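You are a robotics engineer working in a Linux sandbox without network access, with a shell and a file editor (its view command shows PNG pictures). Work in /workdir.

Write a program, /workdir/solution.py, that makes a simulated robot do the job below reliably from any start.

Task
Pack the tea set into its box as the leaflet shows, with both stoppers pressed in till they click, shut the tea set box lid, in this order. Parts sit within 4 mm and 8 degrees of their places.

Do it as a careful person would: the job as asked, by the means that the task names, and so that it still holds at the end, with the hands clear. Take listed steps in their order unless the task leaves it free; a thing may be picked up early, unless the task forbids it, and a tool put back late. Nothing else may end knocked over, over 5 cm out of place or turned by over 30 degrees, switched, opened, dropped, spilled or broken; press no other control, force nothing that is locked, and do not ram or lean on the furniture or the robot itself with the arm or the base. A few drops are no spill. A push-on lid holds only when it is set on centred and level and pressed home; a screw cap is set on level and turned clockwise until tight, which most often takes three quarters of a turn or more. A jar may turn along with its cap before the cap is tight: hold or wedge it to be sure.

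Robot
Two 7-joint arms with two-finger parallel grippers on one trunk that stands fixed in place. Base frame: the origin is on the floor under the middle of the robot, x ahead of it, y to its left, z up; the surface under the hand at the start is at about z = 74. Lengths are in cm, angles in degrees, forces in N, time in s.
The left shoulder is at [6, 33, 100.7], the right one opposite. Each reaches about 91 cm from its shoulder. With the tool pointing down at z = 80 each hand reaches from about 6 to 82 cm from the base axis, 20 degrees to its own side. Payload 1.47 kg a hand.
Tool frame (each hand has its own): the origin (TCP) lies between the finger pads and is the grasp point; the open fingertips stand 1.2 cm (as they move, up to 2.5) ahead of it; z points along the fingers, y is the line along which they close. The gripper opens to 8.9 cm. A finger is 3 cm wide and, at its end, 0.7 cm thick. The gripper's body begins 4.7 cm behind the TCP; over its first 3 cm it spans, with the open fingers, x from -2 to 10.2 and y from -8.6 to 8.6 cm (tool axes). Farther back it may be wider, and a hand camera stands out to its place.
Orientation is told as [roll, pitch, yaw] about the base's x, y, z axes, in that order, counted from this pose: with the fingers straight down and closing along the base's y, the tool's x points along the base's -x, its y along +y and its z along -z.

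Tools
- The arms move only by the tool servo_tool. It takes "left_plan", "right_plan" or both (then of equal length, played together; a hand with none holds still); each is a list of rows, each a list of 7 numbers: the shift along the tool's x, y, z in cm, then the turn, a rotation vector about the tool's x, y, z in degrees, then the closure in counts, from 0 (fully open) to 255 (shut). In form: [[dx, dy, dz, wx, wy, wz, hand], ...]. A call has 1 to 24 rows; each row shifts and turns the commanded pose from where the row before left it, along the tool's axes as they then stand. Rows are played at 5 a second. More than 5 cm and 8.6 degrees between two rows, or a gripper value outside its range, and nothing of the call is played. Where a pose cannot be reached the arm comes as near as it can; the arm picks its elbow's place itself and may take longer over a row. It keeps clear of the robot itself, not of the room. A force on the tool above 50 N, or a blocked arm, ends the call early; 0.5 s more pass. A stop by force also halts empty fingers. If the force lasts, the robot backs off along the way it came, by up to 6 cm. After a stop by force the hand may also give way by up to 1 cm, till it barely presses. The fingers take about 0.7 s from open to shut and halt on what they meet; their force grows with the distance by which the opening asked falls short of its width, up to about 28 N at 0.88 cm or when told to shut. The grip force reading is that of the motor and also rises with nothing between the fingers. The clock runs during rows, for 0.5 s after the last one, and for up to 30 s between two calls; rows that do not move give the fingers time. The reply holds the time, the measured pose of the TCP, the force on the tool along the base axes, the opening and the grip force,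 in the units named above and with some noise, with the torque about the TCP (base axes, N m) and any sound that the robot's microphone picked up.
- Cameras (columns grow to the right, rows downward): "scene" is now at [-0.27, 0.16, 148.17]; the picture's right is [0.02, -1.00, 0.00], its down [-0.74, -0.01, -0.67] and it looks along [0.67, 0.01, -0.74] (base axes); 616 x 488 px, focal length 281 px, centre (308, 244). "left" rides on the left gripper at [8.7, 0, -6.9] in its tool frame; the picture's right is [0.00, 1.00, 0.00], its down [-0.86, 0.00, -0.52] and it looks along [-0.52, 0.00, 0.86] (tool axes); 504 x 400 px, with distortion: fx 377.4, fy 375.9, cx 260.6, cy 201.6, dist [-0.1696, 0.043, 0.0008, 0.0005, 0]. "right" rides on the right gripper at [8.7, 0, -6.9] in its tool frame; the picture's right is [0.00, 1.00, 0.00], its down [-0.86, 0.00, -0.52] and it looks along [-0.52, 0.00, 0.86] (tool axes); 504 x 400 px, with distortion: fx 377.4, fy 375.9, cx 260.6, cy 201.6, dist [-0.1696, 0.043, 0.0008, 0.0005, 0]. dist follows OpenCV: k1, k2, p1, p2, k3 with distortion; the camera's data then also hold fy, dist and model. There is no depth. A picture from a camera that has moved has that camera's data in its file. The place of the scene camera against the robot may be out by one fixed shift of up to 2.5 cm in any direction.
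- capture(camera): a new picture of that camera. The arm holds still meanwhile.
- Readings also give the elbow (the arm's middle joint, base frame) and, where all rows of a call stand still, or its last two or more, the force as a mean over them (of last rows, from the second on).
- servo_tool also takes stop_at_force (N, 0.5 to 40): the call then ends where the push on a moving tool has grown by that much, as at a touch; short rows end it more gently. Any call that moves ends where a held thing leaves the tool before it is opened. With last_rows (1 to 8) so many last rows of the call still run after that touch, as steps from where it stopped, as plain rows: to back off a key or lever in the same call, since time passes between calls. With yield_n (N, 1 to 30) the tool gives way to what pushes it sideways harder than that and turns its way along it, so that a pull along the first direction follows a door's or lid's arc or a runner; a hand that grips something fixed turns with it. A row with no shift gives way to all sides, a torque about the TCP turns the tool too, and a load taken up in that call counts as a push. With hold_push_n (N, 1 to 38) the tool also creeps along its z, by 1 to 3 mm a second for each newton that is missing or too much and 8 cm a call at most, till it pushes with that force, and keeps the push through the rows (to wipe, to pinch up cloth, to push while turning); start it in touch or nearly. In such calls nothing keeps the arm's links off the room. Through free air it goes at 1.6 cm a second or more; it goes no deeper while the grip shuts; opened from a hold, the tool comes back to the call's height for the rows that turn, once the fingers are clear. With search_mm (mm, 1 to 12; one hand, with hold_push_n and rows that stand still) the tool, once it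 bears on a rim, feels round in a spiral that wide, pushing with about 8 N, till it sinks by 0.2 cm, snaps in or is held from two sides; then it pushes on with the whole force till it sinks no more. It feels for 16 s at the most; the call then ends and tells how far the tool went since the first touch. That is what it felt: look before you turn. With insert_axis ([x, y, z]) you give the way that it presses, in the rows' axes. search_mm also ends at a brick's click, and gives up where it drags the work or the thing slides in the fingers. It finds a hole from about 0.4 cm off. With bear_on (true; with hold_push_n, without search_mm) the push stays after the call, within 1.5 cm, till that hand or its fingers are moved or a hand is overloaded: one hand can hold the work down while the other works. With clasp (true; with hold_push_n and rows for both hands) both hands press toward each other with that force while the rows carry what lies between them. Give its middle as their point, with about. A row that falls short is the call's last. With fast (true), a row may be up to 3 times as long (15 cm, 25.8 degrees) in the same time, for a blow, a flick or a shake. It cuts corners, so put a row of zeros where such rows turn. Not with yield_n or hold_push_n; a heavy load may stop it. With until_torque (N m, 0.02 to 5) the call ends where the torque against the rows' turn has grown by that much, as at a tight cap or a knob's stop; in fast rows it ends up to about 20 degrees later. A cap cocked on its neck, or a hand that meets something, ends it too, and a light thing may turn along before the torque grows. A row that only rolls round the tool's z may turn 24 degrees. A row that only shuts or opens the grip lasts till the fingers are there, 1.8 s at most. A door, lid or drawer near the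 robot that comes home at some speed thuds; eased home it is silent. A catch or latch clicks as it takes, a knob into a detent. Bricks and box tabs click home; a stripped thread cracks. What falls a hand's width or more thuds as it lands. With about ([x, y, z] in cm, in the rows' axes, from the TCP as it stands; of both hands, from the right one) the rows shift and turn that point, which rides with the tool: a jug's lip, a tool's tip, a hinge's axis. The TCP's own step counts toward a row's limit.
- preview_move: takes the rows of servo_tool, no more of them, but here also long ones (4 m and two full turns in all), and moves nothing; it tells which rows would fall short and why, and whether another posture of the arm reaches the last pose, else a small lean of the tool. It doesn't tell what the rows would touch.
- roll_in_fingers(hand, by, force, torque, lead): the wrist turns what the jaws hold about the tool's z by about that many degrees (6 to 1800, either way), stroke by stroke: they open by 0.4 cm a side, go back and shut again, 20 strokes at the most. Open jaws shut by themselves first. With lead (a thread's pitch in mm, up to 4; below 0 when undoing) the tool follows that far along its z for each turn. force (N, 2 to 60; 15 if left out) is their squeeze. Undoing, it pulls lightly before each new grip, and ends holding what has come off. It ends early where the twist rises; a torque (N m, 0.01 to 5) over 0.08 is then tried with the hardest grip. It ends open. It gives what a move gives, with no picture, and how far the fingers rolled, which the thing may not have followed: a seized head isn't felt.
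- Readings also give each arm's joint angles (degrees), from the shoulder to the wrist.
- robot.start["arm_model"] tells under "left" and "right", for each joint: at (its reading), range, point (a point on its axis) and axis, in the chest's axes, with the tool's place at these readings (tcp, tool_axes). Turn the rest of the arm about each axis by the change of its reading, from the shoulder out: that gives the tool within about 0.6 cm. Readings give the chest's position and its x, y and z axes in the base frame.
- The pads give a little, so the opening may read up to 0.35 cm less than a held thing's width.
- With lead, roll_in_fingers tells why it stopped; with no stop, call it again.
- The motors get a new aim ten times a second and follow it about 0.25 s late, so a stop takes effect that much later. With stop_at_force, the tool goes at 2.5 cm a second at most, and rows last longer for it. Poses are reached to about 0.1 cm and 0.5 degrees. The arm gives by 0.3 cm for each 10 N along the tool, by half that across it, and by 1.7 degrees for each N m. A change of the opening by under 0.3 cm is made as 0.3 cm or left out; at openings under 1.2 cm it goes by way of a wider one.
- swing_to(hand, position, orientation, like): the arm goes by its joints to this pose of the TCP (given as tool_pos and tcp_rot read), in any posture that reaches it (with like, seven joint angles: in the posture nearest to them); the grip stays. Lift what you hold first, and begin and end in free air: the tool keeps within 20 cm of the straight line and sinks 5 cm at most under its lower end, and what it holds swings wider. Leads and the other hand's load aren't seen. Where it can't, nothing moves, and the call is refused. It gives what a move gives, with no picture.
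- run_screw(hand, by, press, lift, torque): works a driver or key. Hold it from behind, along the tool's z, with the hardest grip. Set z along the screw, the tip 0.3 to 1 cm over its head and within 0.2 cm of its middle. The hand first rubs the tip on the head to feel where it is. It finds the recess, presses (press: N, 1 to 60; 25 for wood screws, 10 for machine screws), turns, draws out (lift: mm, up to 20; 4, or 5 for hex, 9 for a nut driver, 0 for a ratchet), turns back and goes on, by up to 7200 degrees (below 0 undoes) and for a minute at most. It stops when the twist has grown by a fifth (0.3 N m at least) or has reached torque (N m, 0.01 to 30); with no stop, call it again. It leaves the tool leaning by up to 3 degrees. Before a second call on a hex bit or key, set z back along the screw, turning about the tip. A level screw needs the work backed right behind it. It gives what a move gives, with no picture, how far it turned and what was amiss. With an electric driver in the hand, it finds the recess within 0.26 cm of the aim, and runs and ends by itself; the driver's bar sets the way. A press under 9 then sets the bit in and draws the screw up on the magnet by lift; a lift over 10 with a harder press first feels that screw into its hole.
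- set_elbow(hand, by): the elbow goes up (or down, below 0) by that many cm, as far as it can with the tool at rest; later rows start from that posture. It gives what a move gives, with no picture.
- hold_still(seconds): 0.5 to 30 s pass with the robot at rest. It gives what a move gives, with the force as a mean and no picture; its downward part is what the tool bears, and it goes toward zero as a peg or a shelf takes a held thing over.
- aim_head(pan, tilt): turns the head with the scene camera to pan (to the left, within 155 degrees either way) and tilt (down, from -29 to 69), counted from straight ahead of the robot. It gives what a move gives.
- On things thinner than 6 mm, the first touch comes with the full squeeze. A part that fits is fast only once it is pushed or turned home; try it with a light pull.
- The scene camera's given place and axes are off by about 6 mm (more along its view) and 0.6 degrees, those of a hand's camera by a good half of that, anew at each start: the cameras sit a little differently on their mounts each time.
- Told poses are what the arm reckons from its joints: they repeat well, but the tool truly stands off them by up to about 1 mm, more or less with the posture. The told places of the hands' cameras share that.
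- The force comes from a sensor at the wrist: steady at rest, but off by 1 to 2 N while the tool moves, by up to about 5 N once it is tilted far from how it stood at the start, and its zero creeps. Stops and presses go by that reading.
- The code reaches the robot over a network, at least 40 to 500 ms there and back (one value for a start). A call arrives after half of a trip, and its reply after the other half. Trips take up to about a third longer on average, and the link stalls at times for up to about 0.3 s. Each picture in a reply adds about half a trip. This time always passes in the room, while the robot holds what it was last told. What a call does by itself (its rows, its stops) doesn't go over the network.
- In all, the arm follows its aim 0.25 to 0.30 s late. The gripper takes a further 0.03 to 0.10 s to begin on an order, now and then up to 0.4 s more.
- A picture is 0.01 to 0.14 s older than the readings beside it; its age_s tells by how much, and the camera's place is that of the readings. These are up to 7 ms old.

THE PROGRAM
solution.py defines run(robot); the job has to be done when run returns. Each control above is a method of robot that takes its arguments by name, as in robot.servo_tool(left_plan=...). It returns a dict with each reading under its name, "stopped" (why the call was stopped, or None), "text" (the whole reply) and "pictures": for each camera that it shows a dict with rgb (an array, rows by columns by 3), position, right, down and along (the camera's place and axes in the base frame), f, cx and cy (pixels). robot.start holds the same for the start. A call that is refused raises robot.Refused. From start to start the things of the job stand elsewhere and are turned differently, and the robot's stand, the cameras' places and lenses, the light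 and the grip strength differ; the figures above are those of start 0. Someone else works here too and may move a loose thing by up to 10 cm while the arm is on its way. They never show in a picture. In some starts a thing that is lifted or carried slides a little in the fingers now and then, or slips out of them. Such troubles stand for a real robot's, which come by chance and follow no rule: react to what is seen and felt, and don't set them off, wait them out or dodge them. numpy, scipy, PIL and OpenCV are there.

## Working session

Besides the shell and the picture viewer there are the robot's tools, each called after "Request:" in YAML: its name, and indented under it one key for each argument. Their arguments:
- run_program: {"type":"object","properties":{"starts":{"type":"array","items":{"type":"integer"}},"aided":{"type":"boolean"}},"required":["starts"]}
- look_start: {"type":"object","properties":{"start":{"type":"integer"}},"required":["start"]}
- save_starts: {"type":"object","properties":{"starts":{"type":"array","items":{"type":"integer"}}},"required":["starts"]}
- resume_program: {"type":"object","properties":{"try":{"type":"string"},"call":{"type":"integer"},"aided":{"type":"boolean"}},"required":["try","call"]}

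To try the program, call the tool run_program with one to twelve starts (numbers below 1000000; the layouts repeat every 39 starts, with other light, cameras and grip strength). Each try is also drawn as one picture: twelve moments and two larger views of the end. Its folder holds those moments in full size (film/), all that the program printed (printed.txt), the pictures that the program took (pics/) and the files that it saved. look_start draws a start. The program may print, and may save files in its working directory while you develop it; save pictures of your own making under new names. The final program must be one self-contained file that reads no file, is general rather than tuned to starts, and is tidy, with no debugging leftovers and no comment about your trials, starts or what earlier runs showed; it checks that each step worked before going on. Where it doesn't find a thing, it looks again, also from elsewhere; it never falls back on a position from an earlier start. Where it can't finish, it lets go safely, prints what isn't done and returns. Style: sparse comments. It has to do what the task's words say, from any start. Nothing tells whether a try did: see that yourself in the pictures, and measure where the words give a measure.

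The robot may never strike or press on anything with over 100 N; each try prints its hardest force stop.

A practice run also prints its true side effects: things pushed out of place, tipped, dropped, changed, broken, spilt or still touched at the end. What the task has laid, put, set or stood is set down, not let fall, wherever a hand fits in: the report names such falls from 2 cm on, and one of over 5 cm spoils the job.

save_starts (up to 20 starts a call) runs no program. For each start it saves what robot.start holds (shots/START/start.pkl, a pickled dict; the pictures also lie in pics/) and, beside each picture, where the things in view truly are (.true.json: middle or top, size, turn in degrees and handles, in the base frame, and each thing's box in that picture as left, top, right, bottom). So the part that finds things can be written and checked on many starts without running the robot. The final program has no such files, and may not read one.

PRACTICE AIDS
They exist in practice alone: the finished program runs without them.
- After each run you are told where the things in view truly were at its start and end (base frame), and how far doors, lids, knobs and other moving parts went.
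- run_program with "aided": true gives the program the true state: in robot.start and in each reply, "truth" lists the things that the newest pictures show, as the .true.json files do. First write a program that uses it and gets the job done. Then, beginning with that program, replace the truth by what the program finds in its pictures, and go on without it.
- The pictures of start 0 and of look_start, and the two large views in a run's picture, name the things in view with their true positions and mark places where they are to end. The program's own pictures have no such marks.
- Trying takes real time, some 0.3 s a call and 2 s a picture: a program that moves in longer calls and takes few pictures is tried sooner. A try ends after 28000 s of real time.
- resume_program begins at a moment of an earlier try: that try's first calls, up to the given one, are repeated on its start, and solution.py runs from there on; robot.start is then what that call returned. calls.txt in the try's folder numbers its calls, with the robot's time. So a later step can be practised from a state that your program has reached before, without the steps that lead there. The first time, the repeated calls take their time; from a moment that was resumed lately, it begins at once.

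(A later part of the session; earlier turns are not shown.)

```bash
cd /workdir; cat src/e_world.py
```

```text
# ---------------------------------------------------------------- what is known of the table

def within(point, parts):
    return any(norm((point - top)[:2]) < r + 0.7 for part in parts for top, r in part.columns())


class World:
    SHAPE = (100, 150)
    CORNER = np.array([15, -75])

    def __init__(self):
        self.box, self.angle, self.parts = frame(), LID_OPEN, []
        self.rest = LID_OPEN    # the angle of the open lid, less if it leans on something
        self.standing, self.room = [], []
        self.in_doubt, self.checked = False, False      # whether the head has to look at the box, or just has
        self.mirages = []       # (kind, place) where the fingers found nothing
        self.cells = grid(*map(np.arange, self.SHAPE), [TABLE]) + [*self.CORNER, 0]
        self.seen = np.zeros(len(self.cells))       # how often each cell was seen, -1 where a part has gone
        self.bare = np.zeros(len(self.cells), bool)
        self.clutter = np.full(self.SHAPE, 99.0)

    def furnish(self, scene):
        self.front, self.left = find_table(scene, self.box)
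        back = self.front + TABLE_DEPTH
        self.leaflet = find_leaflet(scene, self.box, back)
        # The strip beyond the leaflet, where other leaflets stand, is kept clear as well.
        along = (-22, 90) if self.leaflet[1, 3] < self.box[1, 3] else (-90, 22)
        self.standing = [cuboid(self.leaflet @ frame(LEAFLET[0] * [0, 1, 0], (-30, 0, 0)), along, (-0.7, 20), (0, 31.5))]
        self.room = [cuboid(frame(), (self.front, back), (-150, self.left), (0, TABLE)),
                     cuboid(frame(), (back - 1, 200), (-200, 200), (0, 250))]

    def solids(self):
        return box_solids(self.box, self.angle) + self.standing

    def on_table(self, points, margin=0.0):
        """Whether points lie on the open table, off the box and the leaflet."""
        local, behind = apply(inverse(self.box), points), apply(inverse(self.leaflet), points)
        return ((points[..., 0] > self.front - EDGE_DOUBT + margin) & (points[..., 0] < self.front + TABLE_DEPTH - 4)
                & (points[..., 1] < self.left + EDGE_DOUBT - margin) & (points[..., 1] > self.box[1, 3] - 62)
                & ((np.abs(local[..., 0]) > HALF_X + margin) | (np.abs(local[..., 1]) > HALF_Y + margin))
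                & ((np.abs(behind[..., 0]) > 21) | (behind[..., 1] < -9 - margin)))

    def hidden_by_lid(self):
        """Whether there is table behind the lid that no picture has shown well."""
        x, y, _ = apply(inverse(self.box), self.cells[(self.seen < 1) & self.on_table(self.cells, 2)]).T
        return np.count_nonzero((np.abs(x) < HALF_X) & (y > 0) & (y < HALF_Y + 22)) > 6

    def under_lid(self, part):
        """Whether the part stands so close behind the hinge that the open lid would rest on it."""
        return any(abs(x) < HALF_X + r and 0 < y - HALF_Y < r + 3.8 + z / 3 and z > 2
                   for top, r in part.columns() for x, y, z in [apply(inverse(self.box), top)])

    def overhung(self, kind, pose):
        """Whether a part that is lifted from there would touch the lid."""
        lid = cuboid(lid_frame(self.box, self.angle), (-HALF_X, HALF_X), (0, 2 * HALF_Y), (0, LID_DEPTH))
        hull = apply(pose, kind.hull) + UP * np.arange(HOVER + 1)[:, None, None]
        return bool((hull @ lid[:, :3].T < lid[:, 3] + 0.1).all(-1).any())

    def in_box(self, point):
        return bool((np.abs(apply(inverse(self.box), point)[:2]) < [HALF_X, HALF_Y]).all())

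    def loose(self, kind=None):
        return [part for part in self.parts if part.seat is None and kind in (None, part.kind)]

    def filling(self, seat):
        return next((part for part in self.parts if part.seat is seat), None)

    def empty_seats(self):
        return [seat for seat in SEATS if not self.filling(seat)]

    def ready_for(self, seat):
        return all(empty.kind is not seat.host for empty in self.empty_seats())

    def missing(self):
        return Counter(seat.kind for seat in SEATS) - Counter(part.kind for part in self.parts if part.sure)

    def seat_pose(self, seat):
        host = next((s for s in SEATS if s.kind is seat.host), None)
        return (self.seat_pose(host) if host else self.box) @ frame(seat.at)

    def set_box(self, box):
        for part in self.parts:
            if part.seat:
                part.pose = box @ inverse(self.box) @ part.pose
        self.box = box

    def gaps(self, centres, radii, others, ignore=None):
        """For each set of balls, its least distance from anything in the room."""
        rim = [cuboid(self.box, x, y, (0, RIM)) for x, y in (
            ((-HALF_X, HALF_X), (-HALF_Y, 0.4 - HALF_Y)), ((-HALF_X, 0.4 - HALF_X), (-HALF_Y, HALF_Y)),
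            ((HALF_X - 0.4, HALF_X), (-HALF_Y, HALF_Y)))]
        foam = cuboid(self.box, (-HALF_X, HALF_X), (-HALF_Y, HALF_Y), (0, FOAM))
        gap = np.full(centres.shape[:-1], np.inf)
        for planes in self.solids()[1:] + self.room + rim + [foam]:
            d = np.maximum(centres @ planes[:, :3].T - planes[:, 3], 0)
            gap = np.minimum(gap, np.einsum('...i,...i', d, d))
        gap = np.sqrt(gap)
        low = centres[..., 2] - radii < TABLE + 15
        points = centres[low]
        index = np.clip((points[:, :2] - self.CORNER).round().astype(int), 0, np.subtract(self.SHAPE, 1))
        near = np.hypot(self.clutter[tuple(index.T)], np.maximum(points[:, 2] - TABLE - 4.6, 0))
        for part in self.parts:
            for top, r in part.columns() if part is not ignore else ():
                d = points - top
                near = np.minimum(near, np.hypot(np.maximum(np.hypot(d[:, 0], d[:, 1]) - r, 0), np.maximum(d[:, 2], 0)))
        gap[low] = np.minimum(gap[low], near)
        lower, upper = centres.min((0, 1)), centres.max((0, 1))
        for ball in others[norm(others[:, :3] - np.clip(others[:, :3], lower, upper)) < others[:, 3] + 10]:
            d = centres - ball[:3]
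            gap = np.minimum(gap, np.sqrt(np.einsum('...i,...i', d, d)) - ball[3])
        return (gap - radii).min(-1)

    def in_view(self, view, cells):
        """Whether a part at each of these places would show well."""
        shown = view.depth(cells) < 48
        for offset in circle(2.2, 1.5, 4):
            shown[shown] = view.shows(cells[shown] + offset)
        return shown

    def note(self, view):
        """Enter what a picture shows: the parts on the table, and where it is bare."""
        guesses = [(kind, pose) for kind, pose in blobs(view) if self.on_table(pose[:3, 3]) and view.depth(pose[:3, 3]) < 50]
        expected = [part for part in self.loose()
                    if self.on_table(part.at) and not part.toppled and self.in_view(view, part.at[None])[0]]
        sightings = [one for one in judge(view, guesses + [(part.kind, part.pose) for part in expected])
                     if self.on_table(one.pose[:3, 3], 0.5)
                     and not within(one.pose[:3, 3], [part for part in self.parts if part.toppled])
                     and all(kind is not one.kind or norm(at - one.pose[:3, 3]) > 1.5 for kind, at in self.mirages)]
        found = []
        for group in detect(view, sightings):
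            best = group[0]
            part = min((p for p in self.loose() if p not in found), key=lambda p: norm(p.at - best.pose[:3, 3]), default=None)
            if part is None or norm(part.at - best.pose[:3, 3]) > 2.5:
                if (best.shown < 0.85 and best.score < 0.7) or (best.score < 0.6 and not self.missing()[best.kind]):
                    continue
                part = Part(best.kind, best.pose)
                self.parts.append(part)
            self.update(part, view, group)
            found.append(part)
        self.seen = np.where(self.in_view(view, self.cells), np.maximum(self.seen, 0) + 1, self.seen)
        for part in expected:
            if part not in found:
                part.trust -= 0.25
                gone = view.scale(part.at) > 0.4 * part.weight and likeness(view, part.kind, part.pose)[0] < 0.12
                if gone or part.trust < 0:
                    self.forget(part, 14 if part.sure else 0)
        self.bare |= view.shows(self.cells) & (norm(view.sample(view.project(self.cells))[:, :2]) < 0.09)
        for part in self.loose():
            for top, r in part.columns():
                self.bare |= norm((self.cells - top)[:, :2]) < r + 1.5 + 0.5 * (top[2] - TABLE)
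        taken = ndimage.binary_opening((self.on_table(self.cells, 1.5) & ~self.bare).reshape(self.SHAPE), np.ones((3, 3)))
        taken[0, 0] = True
        self.clutter = np.maximum(ndimage.distance_transform_edt(~taken) - 1, 0)

    def update(self, part, view, sightings):
        weight = max(one.shown for one in sightings)**2 * float(view.scale(part.at))
        for one in sightings:
            part.votes[one.kind] = part.votes.get(one.kind, 0) + one.score * weight**2
        kind = max(part.votes, key=part.votes.get)
        pose, score = next(((one.pose, one.score) for one in sightings if one.kind is kind), (None, 0))
        if pose is None:
            part.trust -= 0.25
            return
        if kind is not part.kind or norm(pose[:3, 3] - part.at) > 1.0:
            part.kind, part.trust, part.weight, part.turn_weight = kind, 0, 0, 0
        part.trust = min(part.trust + score - 0.3, 1.5)
        if weight > 0.8 * part.weight:
            part.pose, part.weight = frame(pose[:3, 3], yaw_of(pose if kind is SCOOP else part.pose)), weight
        if len(kind.marks):
            turned, clarity = turn_of(view, kind, pose)
            part.turn_to(yaw_of(turned), clarity * weight)

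    def strays(self, views, kind):
        """Places where the pictures show the colour of this kind, but no known part."""
        points = [pose[:3, 3] for view in views for floor, there in ((TABLE, self.on_table), (TABLE + FOAM, self.in_box))
                  for other, pose in blobs(view, floor)
                  if other.colour == kind.colour and there(pose[:3, 3]) and view.depth(pose[:3, 3]) < 50]
        return [point for point in points if not within(point, [part for part in self.parts if part.sure])]

    def forget(self, part, radius):
        """The part is not where it was: the table around has to be looked at again."""
        if part in self.parts:
            self.parts.remove(part)
        self.seen[norm((self.cells - part.at)[:, :2]) < radius] = -1

    def free_spots(self, part):
        """Places on the table with room for the part, the roomiest and nearest first."""
        free = self.bare & self.on_table(self.cells, 1) & (self.seen >= 1)
        free &= (self.cells[:, 0] > self.front + 1) & (self.cells[:, 1] < self.left - 1)
        for other in self.parts:
            for top, r in other.columns() if other is not part else ():
                free &= norm((self.cells - top)[:, :2]) > r
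        local = apply(inverse(self.box), self.cells)
        free &= (np.abs(local[:, 0]) > HALF_X + 3) | (local[:, 1] < -HALF_Y - 3) | (local[:, 1] > 30)
        room = ndimage.distance_transform_edt(free.reshape(self.SHAPE)).ravel() - part.kind.extent
        cost = 0.25 * np.maximum(self.cells[:, 0] - 55, 0) + 0.03 * norm(self.cells - part.at) - np.minimum(room, 4)
        spots = []
        for i in np.flatnonzero(room > 1.5)[np.argsort(cost[room > 1.5])]:
            if len(spots) < 14 and all(norm(self.cells[i] - spot) > 9 for spot in spots):
                spots.append(self.cells[i])
        return spots
```

```bash
cd /workdir/dev; cat > c33.py <<'EOF'
from ed import *
sub(D,"""        inside, outside = view.sample(pixels - 1.5 * normals), view.sample(pixels + 1.5 * normals)
        step = np.clip(inside[..., 2] - outside[..., 2], -0.05, 0.2) * (norm(inside[..., :2]) < 0.15)
""","""        inside, outside, beyond = (view.sample(pixels + offset * normals) for offset in (-1.5, 1.5, 3.5))
        step = inside[..., 2] - np.maximum(outside[..., 2], beyond[..., 2])
        step = np.clip(step, -0.05, 0.2) * (norm(inside[..., :2]) < 0.15)
""")
EOF
./py tt2.py > /tmp/before.txt; python3 c33.py; sh build.sh; ./py tt2.py > /tmp/after.txt; paste <(cut -d' ' -f1,2 /tmp/before.txt) <(grep -o 'leaf \[[^]]*\]' /tmp/before.txt) <(grep -o 'leaf \[[^]]*\]' /tmp/after.txt); cat /tmp/mock.out
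```

```text
start42 3	leaf [ 59. -87.]	leaf [ 59. -87.]
start54 15	leaf [ 57. -90.]	leaf [ 57. -90.]
start65 26	leaf [ 61. -86.]	leaf [ 61. -86.]
start42 3	leaf [ 59.5 -87.5]	leaf [ 59.5 -87.5]
start50 11	leaf [ 56. -83.]	leaf [ 56. -83.]
start53 14	leaf [ 59. -81.]	leaf [ 59. -81.]
start54 15	leaf [ 57.5 -90. ]	leaf [ 57.5 -90. ]
start64 25	leaf [ 57.5 -87.5]	leaf [ 57.5 -87.5]
start65 26	leaf [ 61. -86.]	leaf [ 61. -86.]
start69 30	leaf [ 57.5 -84.5]	leaf [ 57.5 -84.5]
start76 37	leaf [ 60. -86.]	leaf [ 60. -86.]
start0 0	leaf [ 58.5 -85. ]	leaf [ 58.5 -85. ]
start1 1	leaf [ 59.5 -89. ]	leaf [ 59.5 -89. ]
start13 13	leaf [ 59.5 -82.5]	leaf [ 59.5 -82.5]
start2 2	leaf [ 53.5 -82. ]	leaf [ 53.5 -82. ]
start4 4	leaf [ 60.  -91.5]	leaf [ 60.  -91.5]
start50 11	leaf [ 56. -83.]	leaf [ 56. -83.]
start53 14	leaf [ 59.5 -81. ]	leaf [ 59. -81.]
start6 6	leaf [ 59. -88.]	leaf [ 59. -88.]
start10 10	leaf [ 59. -82.]	leaf [ 59. -82.]
start12 12	leaf [ 55.5 -82.5]	leaf [ 55.5 -82.5]
start4 4	leaf [ 59.5 -91. ]	leaf [ 59.5 -91. ]
start5 5	leaf [ 55.  -75.5]	leaf [ 55.  -75.5]
start53 14	leaf [ 59.5 -81. ]	leaf [ 59. -81.]
start7 7	leaf [ 56.5 -85. ]	leaf [ 56.5 -85. ]
start8 8	leaf [ 59.5 -79.5]	leaf [ 59.5 -79.5]
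start9 9	leaf [ 57.5 -89.5]	leaf [ 57.5 -89.5]
start133 16	leaf [ 56.5 -78. ]	leaf [ 56.5 -78. ]
start134 17	leaf [ 54.5 -88. ]	leaf [ 54.5 -88. ]
start135 18	leaf [ 57.5 -87.5]	leaf [ 57.5 -87.5]
start136 19	leaf [ 57.  -86.5]	leaf [ 57.  -86.5]
start137 20	leaf [ 58.  -80.5]	leaf [ 58.  -80.5]
start138 21	leaf [ 60.5 -86. ]	leaf [ 60.5 -86. ]
start139 22	leaf [ 58.5 -86. ]	leaf [ 58.5 -86. ]
start140 23	leaf [ 58.5 -80.5]	leaf [ 58.5 -80.5]
start141 24	leaf [ 57.5 -86. ]	leaf [ 57.5 -86.5]
start144 27	leaf [ 60.  -86.5]	leaf [ 60.  -86.5]
start141 24	leaf [ 57.5 -86.5]	leaf [ 57.5 -86.5]
start145 28	leaf [ 56. -81.]	leaf [ 56. -81.]
start146 29	leaf [ 53.  -81.5]	leaf [ 53.  -81.5]
start148 31	leaf [ 51.5 -79. ]	leaf [ 51.5 -79. ]
start149 32	leaf [ 57.5 -80. ]	leaf [ 57.5 -80. ]
start150 33	leaf [ 55. -88.]	leaf [ 55. -88.]
start151 34	leaf [ 58.  -79.5]	leaf [ 58.  -79.5]
start152 35	leaf [ 57.5 -84.5]	leaf [ 57.5 -84.5]
start153 36	leaf [ 50.5 -78. ]	leaf [ 50.5 -78. ]
start155 38	leaf [ 58. -83.]	leaf [ 58. -83.]
start155 38	leaf [ 58. -83.]	leaf [ 58. -83.]
start156 0	leaf [ 56.5 -82.5]	leaf [ 56.5 -82.5]
start157 1	leaf [ 56.5 -84. ]	leaf [ 57.  -84.5]
start158 2	leaf [ 54. -89.]	leaf [ 53.  -77.5]
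start159 3	leaf [ 60.5 -89. ]	leaf [ 60.5 -89. ]
start160 4	leaf [ 58. -88.]	leaf [ 58. -88.]
start161 5	leaf [ 54.5 -74. ]	leaf [ 54.5 -74. ]
start162 6	leaf [ 59.5 -89.5]	leaf [ 59.  -89.5]
start163 7	leaf [ 57.5 -87.5]	leaf [ 57.5 -87.5]
start164 8	leaf [ 59.  -80.5]	leaf [ 59.  -80.5]
0 calls 314 pics 46 cpu 38 lid 0  S:pot lidx2 | Lr20 | Ll0 | !314 The tea set is packed and the lid is shut.
1 calls 278 pics 45 cpu 30 lid 0  S:pot | Lr0 | !278 The tea set is packed and the lid is shut.
2 calls 271 pics 43 cpu 29 lid 0  Lr0 | !271 The tea set is packed and the lid is shut.
3 calls 298 pics 46 cpu 26 lid 0  S:pitcher | S:scoop | hook r -25 | Lr92 | Ll0 | !298 The tea set is packed and the lid is shut.
```

```bash
cd /workdir; sed -n 1,400p src/g_job.py
```

```text
# ---------------------------------------------------------------- the job

RESETTINGS = 4      # how often a part that does not sit well is taken up again
YIELDING = 0.03     # cm by which the hand gives way to the lid for each N


class Packer:
    def __init__(self, robot):
        self.robot, self.world = robot, World()
        self.arms = [Arm(robot, side) for side in SIDES]
        self.planner = Planner(self.world, self.arms)
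        self.head_error, self.tries, self.resettings = np.zeros(3), Counter(), Counter()
        self.origins = {}       # for each arm, the part that it took last and how
        self.lowering = []      # the moves that have lowered the lid
        self.leading = None     # the move of the hand that took the lid last
        self.recent = []        # the views since a part was last taken
        self.examined = []      # (kind, place) where a fallen part was looked for
        self.fell = {}          # where a part of each kind has last left the hand by itself

    def free_arms(self):
        return [arm for arm in self.arms if arm not in self.planner.holds]

    # Moving and looking

    def go(self, arm, goal, opening=None):
        opening = arm.opening if opening is None else opening
        arm.grip(min(opening, arm.opening))
        for posture in self.planner.route(arm, goal):
            stopped = arm.swing(posture)
            if arm.heard('thud') and self.world.angle and not (self.planner.holds or self.world.in_doubt):
                self.world.in_doubt = True
                raise Mishap('something has fallen, perhaps the lid')
            if stopped or norm(arm.pose[:3, 3] - posture[1][:3, 3]) > 1.5:
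                raise Mishap(f'the {arm.side} hand did not arrive: {stopped}')
        arm.grip(opening)

    def park(self, arm):
        if arm not in self.planner.holds and norm(arm.state[:3] - arm.home[:3]) > 3:
            self.go(arm, arm.home)

    def travel(self, arm, goal, opening=None):
        for other in set(self.arms) - {arm}:
            self.park(other)
        self.go(arm, goal, opening)

    def look(self, arm):
        view = arm.look()
        view.solids = self.world.solids()
        for holder, balls in self.planner.holds.items():
            if holder is not arm:
                view.cover_balls(balls[:, :3], balls[:, 3] - 1.5)
        self.recent = self.recent[-40:] + [view]
        return view

    def viewpoints(self, arm, targets, distance):
        """Free states, at random, from which the hand's camera looks at the targets."""
        random = self.planner.random
        states = np.c_[np.zeros((len(targets), 3)), random.uniform(-180, 180, len(targets)),
                       random.choice([0, 15, 31, 31, 45, 60, 75], len(targets))]
        camera = tool_frame(states) @ CAMERA
        states = arm.chain.unwound(shifted(states, targets - distance * camera[:, :3, 2] - camera[:, :3, 3]))
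        states = states[(states[:, 2] > TABLE + 11) & (np.abs(states[:, 3] - arm.chain.azimuth(states)) < 150)]
        return states[self.planner.room(arm, states, OPEN, least=3) > 3] if len(states) else states

    def imagine(self, arm, state):
        return arm.wide_view.but(pose=tool_frame(state) @ CAMERA, solids=self.world.solids())

    def look_from_head(self):
        picture = self.robot.capture(camera='scene')['pictures']['scene']
        scene = View(picture, np.median(View(picture).tone[..., :2], (0, 1)))
        scene.pose = frame(self.head_error) @ scene.told
        return scene

    def spot_box(self):
        """Find the open box with the head's camera, which is turned if it has to be."""
        for aim in (None, (0, 45), (25, 45), (-25, 45), (0, 30)):
            if aim:
                self.robot.aim_head(pan=aim[0], tilt=aim[1])
            scene = self.look_from_head()
            box, _, match = find_box(scene)
            if match > 0.75:
                return scene, box
        raise Mishap('the open box was not found')

    def prepare(self):
        for arm in self.arms[::-1]:
            arm.swing(arm.posture_at(arm.home))
            arm.wide_view = arm.look()
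        scene, box = self.spot_box()
        self.world.box = box
        self.world.furnish(scene)
        views = []
        for arm in self.arms:
            views += self.calibrate(arm)
            self.head_error = self.world.box[:3, 3] - box[:3, 3]
            scene.pose = frame(self.head_error) @ scene.told
            self.world.furnish(scene)
        for view in views:
            view.solids = self.world.solids()
            self.world.note(view)

    def calibrate(self, arm):
        """Look at the box from several sides, to find both it and how the camera sits on the hand."""
        world, views, boxes, headings = self.world, [], [], []
        for distance in (36, 21, 33, 21, 30, 36):
            targets = apply(world.box, self.planner.random.uniform((-9, -8, FOAM), (9, 3, FOAM), (400, 3)))
            edges = apply(world.box, BOX_EDGES[::8, 0])

            def merit(state):
                new = min((abs(wrap(state[3] - other)) for other in headings), default=0)
                return np.sqrt(self.imagine(arm, state).shows(edges).mean()) * (60 + new) - 0.3 * abs(state[4] - 20)

            state = max(self.viewpoints(arm, targets, distance), key=merit, default=None)
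            if state is None:
                continue
            self.travel(arm, state, OPEN)
            view = self.look(arm)
            view.solids = view.solids[1:]
            box, agree = find_pockets(view, world.box, 1.2 if views else 4.5)
            if agree > 0.4:
                world.box = box
                views.append(view)
                boxes.append(box)
                headings.append(state[3])
            if len(views) == 4:
                break
        if len(views) < 2:
            raise Mishap(f'the {arm.side} camera could not make out the box')
        arm.eye, world.box = fit_mount(views, boxes)
        around = apply(world.box, outline(rectangle(-23, 23, -16, 11, 0), 1, True)[:, 0])
        for view in views:
            view.solids = world.solids()
        tints = np.vstack([view.sample(view.project(around[view.shows(around)]))[:, :2] for view in views])
        cast = np.median(np.r_[tints[norm(tints) < 0.22], [(0, 0)]], 0)
        arm.balance = arm.balance + cast
        for view in views:
            view.tone[..., :2] -= cast
        return views

    def survey(self, enough, passes=1):
        """Look over the table till enough() holds or nothing is left to see."""
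        world = self.world
        for _ in range(20):
            doubtful = [part.at for part in world.loose() if not part.sure and world.missing()[part.kind]]
            wanted = np.vstack([world.cells[(world.seen < passes) & world.on_table(world.cells, 2)][::3], *doubtful * 60])
            if enough() or not len(wanted):
                break
            options = []
            for arm in self.free_arms():
                targets = self.planner.random.choice(wanted, 450)
                for state in self.viewpoints(arm, targets, 35 if passes == 1 else 27)[:90]:
                    effort = 150 + norm((state - arm.state) * [1, 1, 1, 0.2, 0.4]) + 0.7 * abs(state[4] - 31)
                    gain = world.in_view(self.imagine(arm, state), wanted).sum()
                    options.append((gain / effort, arm, state))
            merit, arm, state = max(options, key=lambda option: option[0], default=(0, None, None))
            if merit == 0:
                break
            self.travel(arm, state, OPEN)
            world.note(self.look(arm))
        return enough()

    def close_up(self, point, distance=22, besides=()):
        """A picture of a place from near by: from above, or from another side than these views."""
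        def effort(arm, state):
            along = (tool_frame(state) @ CAMERA)[:3, 2]
            askew = max((100 * along @ view.pose[:3, 2] for view in besides), default=0.5 * abs(state[4] - 31))
            return norm((state - arm.state) * [1, 1, 1, 0.2, 0.4]) + 4 * askew

        for farther in (0, 5, 10, 17):
            options = [(arm, state) for arm in self.free_arms()
                       for state in self.viewpoints(arm, np.tile(point, (300, 1)), distance + farther)
                       if self.world.in_view(self.imagine(arm, state), point[None])[0]]
            if options:
                arm, state = min(options, key=lambda option: effort(*option))
                self.travel(arm, state, OPEN)
                return self.look(arm)
        raise Mishap('no hand can get a close look')

    def refit_box(self, view, load=None):
        world, covered = self.world, view.covered.copy()
        for part in world.parts + [load] * bool(load):
            view.paint(apply(part.pose, part.kind.hull), covered, grow=3)
        view = view.but(covered=covered, solids=view.solids[1:])
        if view.shows(apply(world.box, BOX_EDGES[:, 0])).sum() > 30:
            box, agree = follow_box(view, world.box)
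            if agree > 0.5:
                world.set_box(box)
                world.checked = False
            elif agree < 0.35 and not world.checked:
                world.in_doubt = True
                raise Mishap('the box is not where it was')

    def check_box(self):
        """See from the head where the box stands and at which angle its lid rests."""
        world = self.world
        for arm in self.arms:
            self.park(arm)
        box, world.angle, match = find_box(self.look_from_head(), world.box, world.rest)
        if match > 0.8 and norm(twist(inverse(world.box) @ box) * [1, 1, 0, 0, 0, 0.3]) > 1:
            world.set_box(box)
        world.in_doubt, world.checked = False, True

    # Taking and putting

    def reach_for(self, part, target):
        """Bring a hand over the part and look at it from there. Gives the way to move it."""
        for looks in range(5):
            way = self.planner.way(part, target, self.free_arms())
            if way is None:
                raise Mishap(f'no grip for the {part.kind.name}')
            hover = shifted(way.take, UP * HOVER)
            if looks and norm((way.arm.state - hover) * [1, 1, 1, 0.06, 0.06]) < 1.5:
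                break
            self.travel(way.arm, hover, part.gape)
            if looks < 4:
                self.inspect(self.look(way.arm), part)
            if looks == 0 and not part.turn_seen:
                self.inspect(self.close_up(part.at + UP * part.kind.height, 17), part)
        return way

    def inspect(self, view, part):
        kind = part.kind
        if not self.world.on_table(part.at):
            self.measure([view], part, 0.02)
            return
        sightings = judge(view, [(other, part.pose) for other in KINDS if other.colour == kind.colour])
        if sightings:
            part.weight = 0
            self.world.update(part, view, sightings)
        if not any(one.kind is kind and one.score > 0.35 for one in sightings):
            self.world.forget(part, 14)
            self.world.note(view)
        if part.kind is not kind or part not in self.world.parts:
            raise Mishap(f'the {kind.name} is not where it was seen')

    def take(self, part, way):
        arm, kind, world = way.arm, part.kind, self.world
        arm.align(shifted(way.take, UP * 3))
        if arm.line(way.take, 0.5, stop_at_force=6) and arm.state[2] > way.take[2] + 0.3:
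            self.give_way(arm, way.take, f'the fingers met something at the {kind.name}')
        arm.grip(part.width - SQUEEZE)
        width = float(arm.read('opening'))
        if not part.width - 0.6 < width < part.width + 0.5:
            empty = width < arm.opening + 0.2
            if empty or world.on_table(part.at):
                world.mirages += [(kind, part.at)] * empty
                world.forget(part, 14)
            arm.grip(part.gape)
            self.give_way(arm, way.take, f'the fingers missed the {kind.name}')
        tool = arm.pose
        across = (part.at - tool[:3, 3]) @ tool[:3, 1] * tool[:3, 1]
        turn = wrap(arm.state[3] - yaw_of(part.pose), 180) if kind is SCOOP else 0
        arm.load = Part(kind, inverse(tool) @ frame(-across) @ part.pose @ frame(turn=turn))
        world.parts.remove(part)
        self.origins[arm], self.recent = (part, way), []
        if stopped := arm.line(shifted(way.take, UP * HOVER), 1.0):
            raise Mishap(f'lifting the {kind.name} was stopped: {stopped}')

    def give_way(self, arm, state, reason):
        self.planner.setbacks.append((arm, state))
        arm.line(shifted(arm.state, UP * (state[2] + HOVER - arm.state[2])))
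        raise Mishap(reason)

    def sight_load(self, arm, jolted):
        """Measure how the held part sits in the fingers. Gives the picture and the part's pose."""
        view, tool, load = self.look(arm), arm.pose, arm.load
        kind, width = load.kind, float(arm.read('opening'))
        if not arm.holds_load():
            raise Mishap(f'the {kind.name} slipped out of the fingers')
        tip = tip_ahead(width)
        fingers = [cuboid(tool, (-1.55, 1.55), y, (tip - 5, tip + 0.05))
                   for y in ((width / 2, width / 2 + 1.3), (-width / 2 - 1.3, -width / 2))]
        close, pose = [view.but(covered=0 * view.covered, solids=fingers)], tool @ load.pose
        pads, turn = frame(apply(pose, UP * kind.contact), arm.state[3]), bool(kind.period)
        rough = fit_part(close, kind, pose, (0.5, 0.1, 0.5, 1, 5, 0), (1.0, 0.5, 0.2), False, pads)[0]
        starts = [(pose, 0.05), (rough, 0.05), *[(frame(-UP * slide) @ pose, 0.15) for slide in (0.35, 0.7, 1.05)]]
        firm, *slid = (fit_part(close, kind, start, (0.08, 0.05, rise, 0.3, 1 + 2 * jolted, 2 * turn), (0.25, 0.15, 0.1), True, pads)
                       for start, rise in starts)
        pose, agree = max(firm, *slid, key=lambda found: found[1] + 0.15 * (found is firm))
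        if agree > 0.4:
            load.pose = inverse(tool) @ pose
        return view, Part(kind, tool @ load.pose)

    def aim(self, arm, target, heading):
        """The state at which the held part stands upright at the target."""
        held, period = arm.load.pose, arm.load.kind.period
        state = np.array([0, 0, 0, heading, upright_tilt(held)])
        if period:
            state[3] += wrap(yaw_of(target) - yaw_of(tool_frame(state) @ held), period)
        return shifted(state, target[:3, 3] - (tool_frame(state) @ held)[:3, 3])

    def put(self, way, seat):
        """Lower the held part into its seat, feeling past any rim that it meets."""
        arm, world, kind = way.arm, self.world, seat.kind
        nudge = np.zeros(3)
        for attempt in range(5):
            held = arm.load.at
            self.refit_box(*self.sight_load(arm, attempt > 0))
            nudge *= norm(arm.load.at - held) < 0.35
            target = world.seat_pose(seat)
            if seat.host:
                host = next(part for part in world.parts if part.kind is seat.host)
                target[:2, 3] = apply(host.pose, seat.at)[:2]
            goal = shifted(self.aim(arm, target, way.put[3]), nudge)
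            goal[2] = max(goal[2], way.put[2] + way.short - (0.1 if way.short else 1))
            depth = 1.0 if seat.host else FOAM - seat.at[2]
            if stopped := arm.align(shifted(goal, UP * (depth + 0.5 - way.short))):
                raise Mishap(f'lowering the {kind.name} was stopped: {stopped}')
            margin = 0.45 if kind in STOPPERS or way.short else 0.2
            away = self.feel_down(arm, shifted(goal, UP * margin), apply(target, UP * depth))
            if away is not None:
                nudge += 0.16 * away
            elif self.press_home(arm, shifted(goal, UP * min(way.put[2] + way.short - goal[2], 0))):
                part = Part(kind, target, seat=seat)
                self.release(arm, part)
                return part
            arm.line(shifted(goal, UP * HOVER), 1.0)
        self.give_way(arm, goal, f'the {kind.name} does not go into its place')

    def feel_down(self, arm, goal, mouth):
        """Go down to the goal. If the load bears on a rim on the way, gives the way off that rim."""
        free = arm.wrench(mouth)
        for _ in range(3):
            if arm.line(goal, 0.25, stop_at_force=3.5):
                arm.line(shifted(arm.state, -0.25 * UP))
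            force, torque = arm.wrench(mouth) - free
            if arm.state[2] < goal[2] + 0.2 and force[2] < 1 + 0.7 * norm(force[:2]):
                return None
            if norm(force) > 1.2:
                break
        away = force * [1, 1, 0] + np.cross(torque, UP) / arm.load.kind.extent
        return away / max(norm(away), 0.3)

    def press_home(self, arm, goal):
        if arm.load.kind not in STOPPERS:
            arm.line(goal, 0.25, stop_at_force=2)
            return True
        for force in (13, 19, 25):
            arm.line(shifted(goal, -UP * force / 8), 0.15, stop_at_force=force)
            if arm.heard('snap'):
                return True
        return False

    def release(self, arm, part):
        self.world.parts.append(part)
        arm.let_go()

    def measure(self, views, part, rise):
        """Fit a part that is in the box. Gives the share of its edges that agree."""
        kind, world, boxes = part.kind, self.world, []
        for view in views:
            self.refit_box(view)
            boxes.append(world.box)
        foam = cuboid(world.box, (-HALF_X, HALF_X), (-HALF_Y, HALF_Y), (0, FOAM))
        views = [view.but(pose=world.box @ inverse(box) @ view.pose, solids=view.solids + [foam])
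                 for view, box in zip(views, boxes)]
        spread = (0.3, 0.3, rise, 2, 2 * len(views), 4 * (kind is SCOOP))
        fits = [fit_part(views, kind, part.pose, spread, (0.5, 0.25, 0.12))]
        if kind is SCOOP:       # its edges are easily mistaken for those of its slot
            fits += [fit_part(views, kind, part.pose @ frame((0, y, 0), turn), spread, (0.12, 0.1))
                     for y, turn in grid((-0.1, 0, 0.1), (-1, 0, 1))]
        part.pose, agree = max(fits, key=lambda found: found[1])
        for view in views if len(kind.marks) else ():
            turned, clarity = turn_of(view, kind, part.pose)
            if clarity * view.scale(part.at) > 1.8:
                part.turn_to(yaw_of(turned), clarity * view.scale(part.at))
        return agree

    def sits_well(self, arm, part):
        """Whether a packed part is as the leaflet shows. In any doubt, a look from another side decides."""
        kind, views = part.kind, [self.look(arm)]

        def well():
            part.pose, part.turn_weight = self.world.seat_pose(part.seat), 0
            agree = self.measure(views, part, 0.12 * len(views))
            off = inverse(self.world.seat_pose(part.seat)) @ part.pose
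            end_on_rim = kind is SCOOP and abs(off[2, 0]) > sin(1.7)
            return (agree > 0.4 and norm(off[:3, 3]) < 0.38 and lean_of(off) < 5 and not end_on_rim
                    and abs(wrap(yaw_of(off), kind.period or 1)) < (12 if kind is POT_LID else 5.5))

        if well() and part.turn_seen and kind not in (SCOOP, PITCHER):
            return True
        with suppress(Mishap):
            views.append(self.close_up(part.at + UP * kind.belly, 19, views))
        return well()

    def carry(self, way):
        try:
            self.go(way.arm, shifted(way.put, UP * HOVER))
        except Mishap:
            if way.arm.holds_load():
                self.planner.setbacks.append((way.arm, way.put))
            raise

    def pack(self, part, seat):
        way = self.reach_for(part, self.world.seat_pose(seat))
        self.take(part, way)
        self.carry(way)
```

```bash
cd /workdir; sed -n 401,741p src/g_job.py
```

```text
        part = self.put(way, seat)
        if not self.sits_well(way.arm, part) and part.kind not in STOPPERS:
            part.seat, part.trust = None, 1.0
            raise Mishap(f'the {part.kind.name} does not sit well')

    def stage(self, part, seat, shunned=None):
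        """Move the part to a place on the table from which it can be packed."""
        if way := self.planner.righting(part, self.free_arms()):
            self.travel(way.arm, shifted(way.take, UP * HOVER), part.gape)
        elif (target := self.planner.staging(part, self.free_arms(), seat, shunned)) is not None:
            way = self.reach_for(part, target)
        else:
            return self.tow(part)
        self.take(part, way)
        self.carry(way)
        self.set_down(way.arm, part, way.put)
        return True

    def make_room(self, wanted):
        """Move away a part that stands close by."""
        near = [part for part in self.world.loose()
                if part is not wanted and part.sure and self.seat_for(part) and wanted.crowded_from(part.at)]
        near.sort(key=lambda part: norm(part.at - wanted.at))
        return any(self.stage(part, self.seat_for(part), wanted) for part in near)

    def tow(self, part):
        """Pull and turn a scoop that cannot be gripped as it lies."""
        planner, world, arms = self.planner, self.world, self.free_arms()
        if not planner.towing(part, arms):
            return False
        world.note(self.close_up(part.at))
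        for _ in range(4):
            part = next(iter(world.loose(SCOOP)), None)
            if not (plan := part and planner.taking_cost(part, arms) == np.inf and planner.towing(part, arms)):
                break
            arm, states = plan
            self.travel(arm, states[0], 0)
            on_top = arm.line(states[1], 0.4, stop_at_force=2)
            lift = arm.state[2] - states[1, 2] - 0.35 if on_top else 0
            if arm.follow(tool_frame(shifted(states[1:], UP * lift)), stop_at_force=12):
                planner.setbacks.append((arm, states[1]))
            arm.line(shifted(arm.state, UP * 3))
            world.forget(part, 14)
            world.note(self.close_up(part.at))
        return True

    def set_down(self, arm, part, goal):
        arm.line(shifted(goal, UP * 1.5), 1.0)
        arm.line(goal, 0.25, stop_at_force=3)
        pose = arm.pose @ arm.load.pose
        if part.toppled:
            arm.let_go()
            return self.seek(arm, replace(part, pose=pose))
        part.pose = frame([*pose[:2, 3], TABLE], yaw_of(pose) if part.kind.period else 0)
        part.weight = part.turn_weight = 0
        part.trust = 1.0
        self.release(arm, part)
        self.world.note(self.look(arm))

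    # The lid

    def sight_lid(self, arm):
        world, view = self.world, self.look(arm)
        self.refit_box(view)
        if self.planner.holds:
            world.angle = follow_lid(view, world.box, world.angle, 10)
        elif world.angle:
            angle = follow_lid(view, world.box, world.angle, 28)
            world.angle = world.rest = angle if angle < LID_OPEN - 6 else LID_OPEN

    def take_lid(self, move):
        arm, world, handle, move.shy = move.arm, self.world, move.handle, 0
        self.travel(arm, backed_off(move.state(world.box, world.angle), HOVER), handle.gape)
        self.sight_lid(arm)
        if self.planner.holds and abs(world.angle - move.angles[0]) > 2:
            self.lead_lid(self.leading, move.angles[0])
            self.sight_lid(arm)
        state = move.state(world.box, world.angle)
        arm.align(backed_off(state, 2.5))
        move.idle = arm.read('wrist_force')
        if arm.line(state, 0.5, stop_at_force=3):
            move.shy = min(norm((arm.state - state)[:3]) + 0.2, 0.7)
            arm.line(move.state(world.box, world.angle), 0.5, stop_at_force=3)
        if norm((arm.state - state)[:3]) < 0.9:
            arm.grip(max(handle.width - 0.6, 0.1))
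        self.check_lid(move, 'the fingers missed the lid')
        self.planner.holds[arm], self.leading = arm.balls(arm.posture), move

    def check_lid(self, move, reason, failed=False):
        if failed or abs(move.arm.read('opening') - move.handle.width) > 0.2:
            self.planner.setbacks.append((move.arm, move.arm.state))
            self.let_lid_go(move.arm)
            self.world.in_doubt = not self.planner.holds
            raise Mishap(reason)

    def let_lid_go(self, arm):
        arm.grip(min(arm.opening + 2.2, OPEN))
        self.planner.holds.pop(arm, None)
        self.lowering = self.lowering if self.planner.holds else []
        arm.line(backed_off(arm.state, HOVER), 1.0)

    def lead_lid(self, move, end):
        """Turn the held lid to this angle. The box is light, so the hand yields to any pull in the lid's plane."""
        world, arm = self.world, move.arm

        def axes(angle):
            return lid_frame(world.box, angle)[:3, :3]

        give = (arm.state - move.state(world.box, world.angle))[:3] @ axes(world.angle)
        angles = np.linspace(world.angle, end, 2 + int(abs(end - world.angle) / 4))[1:]
        for stretch in np.array_split(angles, (len(angles) + 1) // 2):
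            stopped = arm.follow(tool_frame([shifted(move.state(world.box, a), axes(a) @ give) for a in stretch]))
            world.angle = stretch[-1]
            self.check_lid(move, 'the lid got away from the hand', stopped)
            pull = (arm.read('wrist_force') - move.idle) @ axes(world.angle)
            give += np.clip(YIELDING * pull, -0.3, 0.3) * [1, 1, 0]
        self.planner.holds[arm] = arm.balls(arm.posture)

    def swing_lid(self, move):
        """Take the lid through the move; the hand keeps hold of it unless it ends open or shut."""
        world, arm, end = self.world, move.arm, move.angles[-1]
        for other in set(self.arms) - {arm}:
            if other in self.planner.holds:
                self.let_lid_go(other)
            self.park(other)
        self.lead_lid(move, np.clip(end, 4, LID_OPEN - 2))
        if end == 0:
            aside = (arm.state - move.state(world.box, world.angle))[:3] * [1, 1, 0]
            arm.follow(tool_frame([shifted(move.state(world.box, a), aside) for a in np.linspace(3.6, -0.8, 16)]), stop_at_force=7)
            self.check_lid(move, 'something keeps the lid from shutting', arm.state[2] > move.state(world.box, 2.8)[2])
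        world.angle = end
        if end in (0, LID_OPEN):
            self.let_lid_go(arm)
        if end == LID_OPEN:
            self.sight_lid(arm)

    def lower_lid(self, moves):
        for move in moves:
            self.take_lid(move)
            self.lowering.append(move)
            self.swing_lid(move)

    def raise_lid(self):
        """Play backward the moves that have lowered the lid."""
        while self.lowering:
            move = self.lowering[-1].reversed()
            if move.arm not in self.planner.holds:
                self.take_lid(move)
            self.swing_lid(move)
            self.lowering = self.lowering[:-1]

    def seat_for(self, part):
        return next((seat for seat in self.world.empty_seats() if seat.kind is part.kind), None)

    def blocked(self, wanted):
        """This part, and those that the open lid keeps from being taken or would rest on."""
        planner, world = self.planner, self.world
        with planner.supposing(LID_OPEN, {}):
            return [part for part in world.loose() if part is wanted or (part.sure and self.seat_for(part) and (
                world.under_lid(part) or planner.taking_cost(part, self.arms) == np.inf))]

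    def fetch_blocked(self, wanted=None):
        """While one hand holds the lid down, the other brings out what stands behind it."""
        tried = []
        for _ in range(len(self.blocked(wanted)) + 3):
            if parts := [part for part in self.blocked(wanted) if part not in tried]:
                tried.append(min(parts, key=lambda part: self.planner.taking_cost(part, self.free_arms())))
                self.attempt(self.stage, tried[-1], self.seat_for(tried[-1]))
                self.survey(lambda: not self.world.missing(), 0)

    def clear_behind_lid(self, wanted):
        planner, blocked, options = self.planner, self.blocked(wanted), []
        for moves, angle, holds in planner.lowerings():
            with planner.supposing(angle, holds):
                arms = self.free_arms()
                if (planner.staging(wanted, arms, self.seat_for(wanted)) is not None
                        or planner.towing(wanted, arms) or planner.righting(wanted, arms)):
                    effort = sum(min(planner.taking_cost(part, arms), 5) for part in blocked)
                    options.append((effort + sum(move.cost + 2 for move in moves), moves))
        if options:
            self.lower_lid(min(options, key=lambda option: option[0])[1])
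            self.fetch_blocked(wanted)
            self.raise_lid()
        return bool(options)

    def bring_lid_to(self, angle):
        self.raise_lid()
        if self.world.in_doubt:
            self.check_box()
        if bool(self.world.angle) != bool(angle):
            moves = self.planner.lid_moves(self.arms, 0)
            if not moves:
                raise Mishap('no grip on the lid')
            if angle:
                self.lowering = moves
                self.raise_lid()
            else:
                self.lower_lid(moves)
            self.check_box()
            if bool(self.world.angle) != bool(angle):
                raise Mishap('the lid did not stay where it was led')

    # The whole

    def find(self, kind):
        """Loose parts of this kind; looks for them if none is known."""
        world = self.world

        def known():
            return any(part.sure for part in world.loose(kind))

        if not any(self.survey(known, passes) for passes in range(3)):
            lowest = {tuple(holds): moves for moves, _, holds in list(self.planner.lowerings())[::-1]}
            for moves in sorted(lowest.values(), key=len):
                if not known() and world.hidden_by_lid():
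                    self.lower_lid(moves)
                    self.survey(known, 2)
                    self.fetch_blocked()
                    self.raise_lid()
        if not known() and not self.examine(kind, self.fell.get(kind, world.box[:3, 3])):
            world.seen[:] = 0
            self.survey(known)
        return [part for part in world.loose(kind) if part.sure] or world.loose(kind)

    def fill(self, seat):
        parts = self.find(seat.kind)
        if not parts:
            self.tries[seat] += 2
            raise Mishap(f'no {seat.kind.name} was found')
        if inside := [part for part in parts if norm(part.at - self.world.seat_pose(seat)[:3, 3]) < 0.8 and not part.toppled]:
            self.resettings[seat] += 1
            if self.resettings[seat] > RESETTINGS:
                inside[0].seat = seat
                return
        parts = inside or [part for part in parts if not self.world.on_table(part.at)] or parts
        ways = {part: way for part in parts if (way := self.planner.way(part, self.world.seat_pose(seat), self.arms))}
        if ways:
            self.pack(min(ways, key=lambda part: ways[part].cost), seat)
        elif not any(self.stage(part, seat) or self.clear_behind_lid(part) or self.make_room(part) for part in parts):
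            self.survey(lambda: False)
            raise Mishap(f'the {seat.kind.name} cannot be reached')

    def recover(self, arm):
        """Empty the hand: set its part back where it was taken, or look for one that has slipped out."""
        if arm.load is None:
            return
        part, way = self.origins[arm]
        if arm.holds_load():
            with suppress(Mishap):
                self.go(arm, shifted(way.take, UP * HOVER))
                return self.set_down(arm, part, way.take)
        if arm.holds_load():
            arm.line(shifted(arm.state, UP * (way.take[2] - arm.state[2])), 0.5, stop_at_force=3)
            return self.release(arm, replace(part, pose=arm.pose @ arm.load.pose))
        lost, arm.load = replace(part, pose=arm.pose @ arm.load.pose), None
        self.seek(arm, lost)

    def seek(self, arm, lost):
        """See where and how a part has come to rest that was last known in this hand."""
        world, self.fell[lost.kind], self.recent, self.examined = self.world, lost.at, [], []
        world.forget(lost, 20)
        arm.line(shifted(arm.state, UP * 5))
        arm.sounds = ''
        self.close_up(np.array([*lost.at[:2], TABLE + FOAM]), 30)
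        if not self.examine(lost.kind, lost.at) and (seat := self.seat_for(lost)) and seat.host:
            # On its host it is hard to tell from the host's neck, so the fingers will try there.
            if norm((world.seat_pose(seat)[:3, 3] - lost.at)[:2]) < 5:
                world.parts.append(Part(lost.kind, world.seat_pose(seat), {lost.kind: 1e3}, 1.0))

    def examine(self, kind, near):
        """Look from several sides at what could be a fallen part. Gives whether it was found."""
        world = self.world
        points = np.reshape(world.strays(self.recent, kind), (-1, 3))
        for _ in range(4):
            for other, tried in self.examined:
                points = points[(norm(points - tried) > 3) | (other is not kind)]
            if not len(points):
                break
            sightings = (norm(points[:, None] - points) < 2.5).sum(1)
            point, views = points[(norm(points - near) / 12 - np.log(sightings)).argmin()], []
            self.examined.append((kind, point))
            with suppress(Mishap):
                for _ in range(3):
                    views.append(self.close_up(point + 2 * UP, 21, views))
            pose, match = any_way_up(views, kind, point, world.on_table(point)) if views else (None, 0)
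            if match > 0.33:
                for place in (world.seat_pose(seat)[:3, 3] for seat in world.empty_seats() if seat.kind is kind):
                    if lean_of(pose) < 12 and norm((place - pose[:3, 3])[:2]) < 0.7:
                        pose = frame(place, yaw_of(pose))
                part = Part(kind, pose, {kind: 1e3}, 1.0)
                world.parts = [other for other in world.parts if other.seat or not within(other.at, [part])] + [part]
                world.note(views[0])
                return True
        return False

    def attempt(self, step, *arguments):
        """Whether the step went through. If not, the hands are emptied."""
        try:
            step(*arguments)
        except Exception as mishap:
            print(f'Setback: {mishap}')
            for arm in self.arms:
                with suppress(Exception):
                    self.recover(arm)
            return False
        return True

    def work(self):
        world, tries = self.world, self.tries
        if not any(self.attempt(self.prepare) for _ in range(2)):
            return
        self.attempt(self.survey, lambda: not world.missing())
        for limit in (7, 12):
            while seat := next((seat for seat in world.empty_seats() if tries[seat] < limit and world.ready_for(seat)), None):
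                tries[seat] += 1
                if self.attempt(self.bring_lid_to, LID_OPEN):
                    self.attempt(self.fill, seat)
        for _ in range(0 if world.empty_seats() else 5):
            self.attempt(self.bring_lid_to, 0)

    def finish(self):
        """Let go of everything, take the hands away and tell what is not done."""
        for arm in self.arms:
            self.attempt(self.recover, arm)
        self.attempt(self.raise_lid)
        for arm in self.arms:
            if arm in self.planner.holds:
                self.attempt(self.let_lid_go, arm)
            self.attempt(self.park, arm)
        undone = [f'the {seat.kind.name} is not packed' for seat in self.world.empty_seats()]
        undone += [f'the {seat.kind.name} may not sit right' for seat, count in self.resettings.items() if count > RESETTINGS]
        undone += ['the lid is not shut'] * bool(self.world.angle or self.world.in_doubt)
        print('Not done: ' + '; '.join(undone) if undone else 'The tea set is packed and the lid is shut.')


def run(robot):
    packer = Packer(robot)
    try:
        packer.work()
    finally:
        packer.finish()
```

```bash
sleep 420; cat /tmp/mock.out
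```

```text
0 calls 314 pics 46 cpu 38 lid 0  S:pot lidx2 | Lr20 | Ll0 | !314 The tea set is packed and the lid is shut.
1 calls 278 pics 45 cpu 30 lid 0  S:pot | Lr0 | !278 The tea set is packed and the lid is shut.
2 calls 271 pics 43 cpu 29 lid 0  Lr0 | !271 The tea set is packed and the lid is shut.
3 calls 298 pics 46 cpu 26 lid 0  S:pitcher | S:scoop | hook r -25 | Lr92 | Ll0 | !298 The tea set is packed and the lid is shut.
4 calls 284 pics 45 cpu 26 lid 0  S:scoop | Lr0 | !284 The tea set is packed and the lid is shut.
5 calls 290 pics 49 cpu 28 lid 0  S:scoop | hook r -15 | Ll0 | !290 The tea set is packed and the lid is shut.
6 calls 326 pics 53 cpu 40 lid 0  S:potx2 | Lr45 | Ll0 | !326 The tea set is packed and the lid is shut.
7 calls 355 pics 53 cpu 35 lid 0  S:white caddy | S:white stopperx2 | Lr45 | S:cupx2 | Ll0 | !355 The tea set is packed and the lid is shut.
8 calls 364 pics 53 cpu 38 lid 0  S:black stopper | S:pot lidx2 | Lr20 | S:cup | Lr0 | !364 The tea set is packed and the lid is shut.
9 calls 304 pics 44 cpu 26 lid 0  S:cupx2 | Lr45 | Ll0 | !304 The tea set is packed and the lid is shut.
10 calls 328 pics 49 cpu 35 lid 0  S:scoop | S:tea petx2 | Lr20 | Ll0 | !328 The tea set is packed and the lid is shut.
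11 calls 280 pics 41 cpu 26 lid 0  Lr92 | Ll0 | !280 The tea set is packed and the lid is shut.
12 calls 311 pics 50 cpu 36 lid 0  S:black caddyx2 | Lr20 | Lr0 | !311 The tea set is packed and the lid is shut.
13 calls 269 pics 41 cpu 23 lid 0  Ll0 | !269 The tea set is packed and the lid is shut.
14 calls 342 pics 58 cpu 42 lid 0  S:potx2 | Lr20 | S:scoopx3 | hook r -20 | Ll0 | !342 The tea set is packed and the lid is shut.
15 calls 366 pics 55 cpu 45 lid 0  S:white caddy | S:pot | S:tea petx2 | Ll60x2 | Lr45 | Ll108 | Lr0 | !366 The tea set is packed and the lid is shut.
16 calls 311 pics 47 cpu 39 lid 0  S:pitcherx2 | Ll45 | Ll0 | unreached [36. -1. 79.  0. 40.]x2 | !311 The tea set is packed and the lid is shut.
17 calls 265 pics 42 cpu 22 lid 0  Ll0 | !265 The tea set is packed and the lid is shut.
18 calls 267 pics 44 cpu 22 lid 0  Ll0 | !267 The tea set is packed and the lid is shut.
19 calls 354 pics 52 cpu 39 lid 0  S:pitcherx2 | Ll20 | S:cup | S:lid rest | Ll0 | !354 The tea set is packed and the lid is shut.
20 calls 347 pics 49 cpu 32 lid 0  S:pitcher | S:white stopperx2 | Ll20 | Ll0 | !347 The tea set is packed and the lid is shut.
21 calls 274 pics 42 cpu 24 lid 0  Ll0 | !274 The tea set is packed and the lid is shut.
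22 calls 317 pics 47 cpu 39 lid 0  S:pot lidx2 | Lr45 | Lr0 | !317 The tea set is packed and the lid is shut.
23 calls 332 pics 50 cpu 46 lid 0  S:white caddyx2 | Ll20 | S:pitcher | Ll0 | !332 The tea set is packed and the lid is shut.
24 calls 264 pics 42 cpu 26 lid 0  Ll0 | !264 The tea set is packed and the lid is shut.
25 calls 377 pics 55 cpu 43 lid 0  S:scoopx7 | Ll20 | stroke r | S:cup | Ll45 | hook r -30 | Lr0 | unreached [46.  4. 79.  0. 40.]x2 | !377 The tea set is packed and the lid is shut.
26 calls 277 pics 42 cpu 25 lid 0  Lr92 | Ll0 | !277 The tea set is packed and the lid is shut.
27 calls 323 pics 46 cpu 44 lid 0  S:pitcherx2 | Lr20 | S:cup | Ll0 | !323 The tea set is packed and the lid is shut.
28 calls 276 pics 47 cpu 28 lid 0  Lr0 | !276 The tea set is packed and the lid is shut.
```

```bash
sleep 170; tail -n +30 /tmp/mock.out; cd /workdir; sh dev/build.sh
```

```text
29 calls 270 pics 42 cpu 28 lid 0  Ll0 | unreached [36. -1. 79.  0. 40.]x2 | !270 The tea set is packed and the lid is shut.
30 calls 285 pics 49 cpu 33 lid 0  S:scoop | hook r -20 | Lr0 | unreached [44.  0. 79. -5. 40.]x2 | !285 The tea set is packed and the lid is shut.
31 calls 326 pics 48 cpu 40 lid 0  S:black stopper | S:pot lidx2 | Lr20 | Ll0 | !326 The tea set is packed and the lid is shut.
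32 calls 406 pics 78 cpu 51 lid 0  S:pitcherx2 | Ll20 | Lr20 | S:pot lid | Ll0 | !406 The tea set is packed and the lid is shut.
33 calls 322 pics 47 cpu 44 lid 0  S:strainerx2 | Ll20 | Lr0 | !322 The tea set is packed and the lid is shut.
34 calls 321 pics 48 cpu 39 lid 0  S:cupx2 | Lr20 | Ll0 | !321 The tea set is packed and the lid is shut.
35 calls 290 pics 47 cpu 36 lid 0  S:scoop | Ll0 | !290 The tea set is packed and the lid is shut.
36 calls 280 pics 46 cpu 34 lid 0  S:pot lid | Ll0 | !280 The tea set is packed and the lid is shut.
37 calls 295 pics 48 cpu 34 lid 0  S:pot lid | Lr92 | Ll0 | !295 The tea set is packed and the lid is shut.
```

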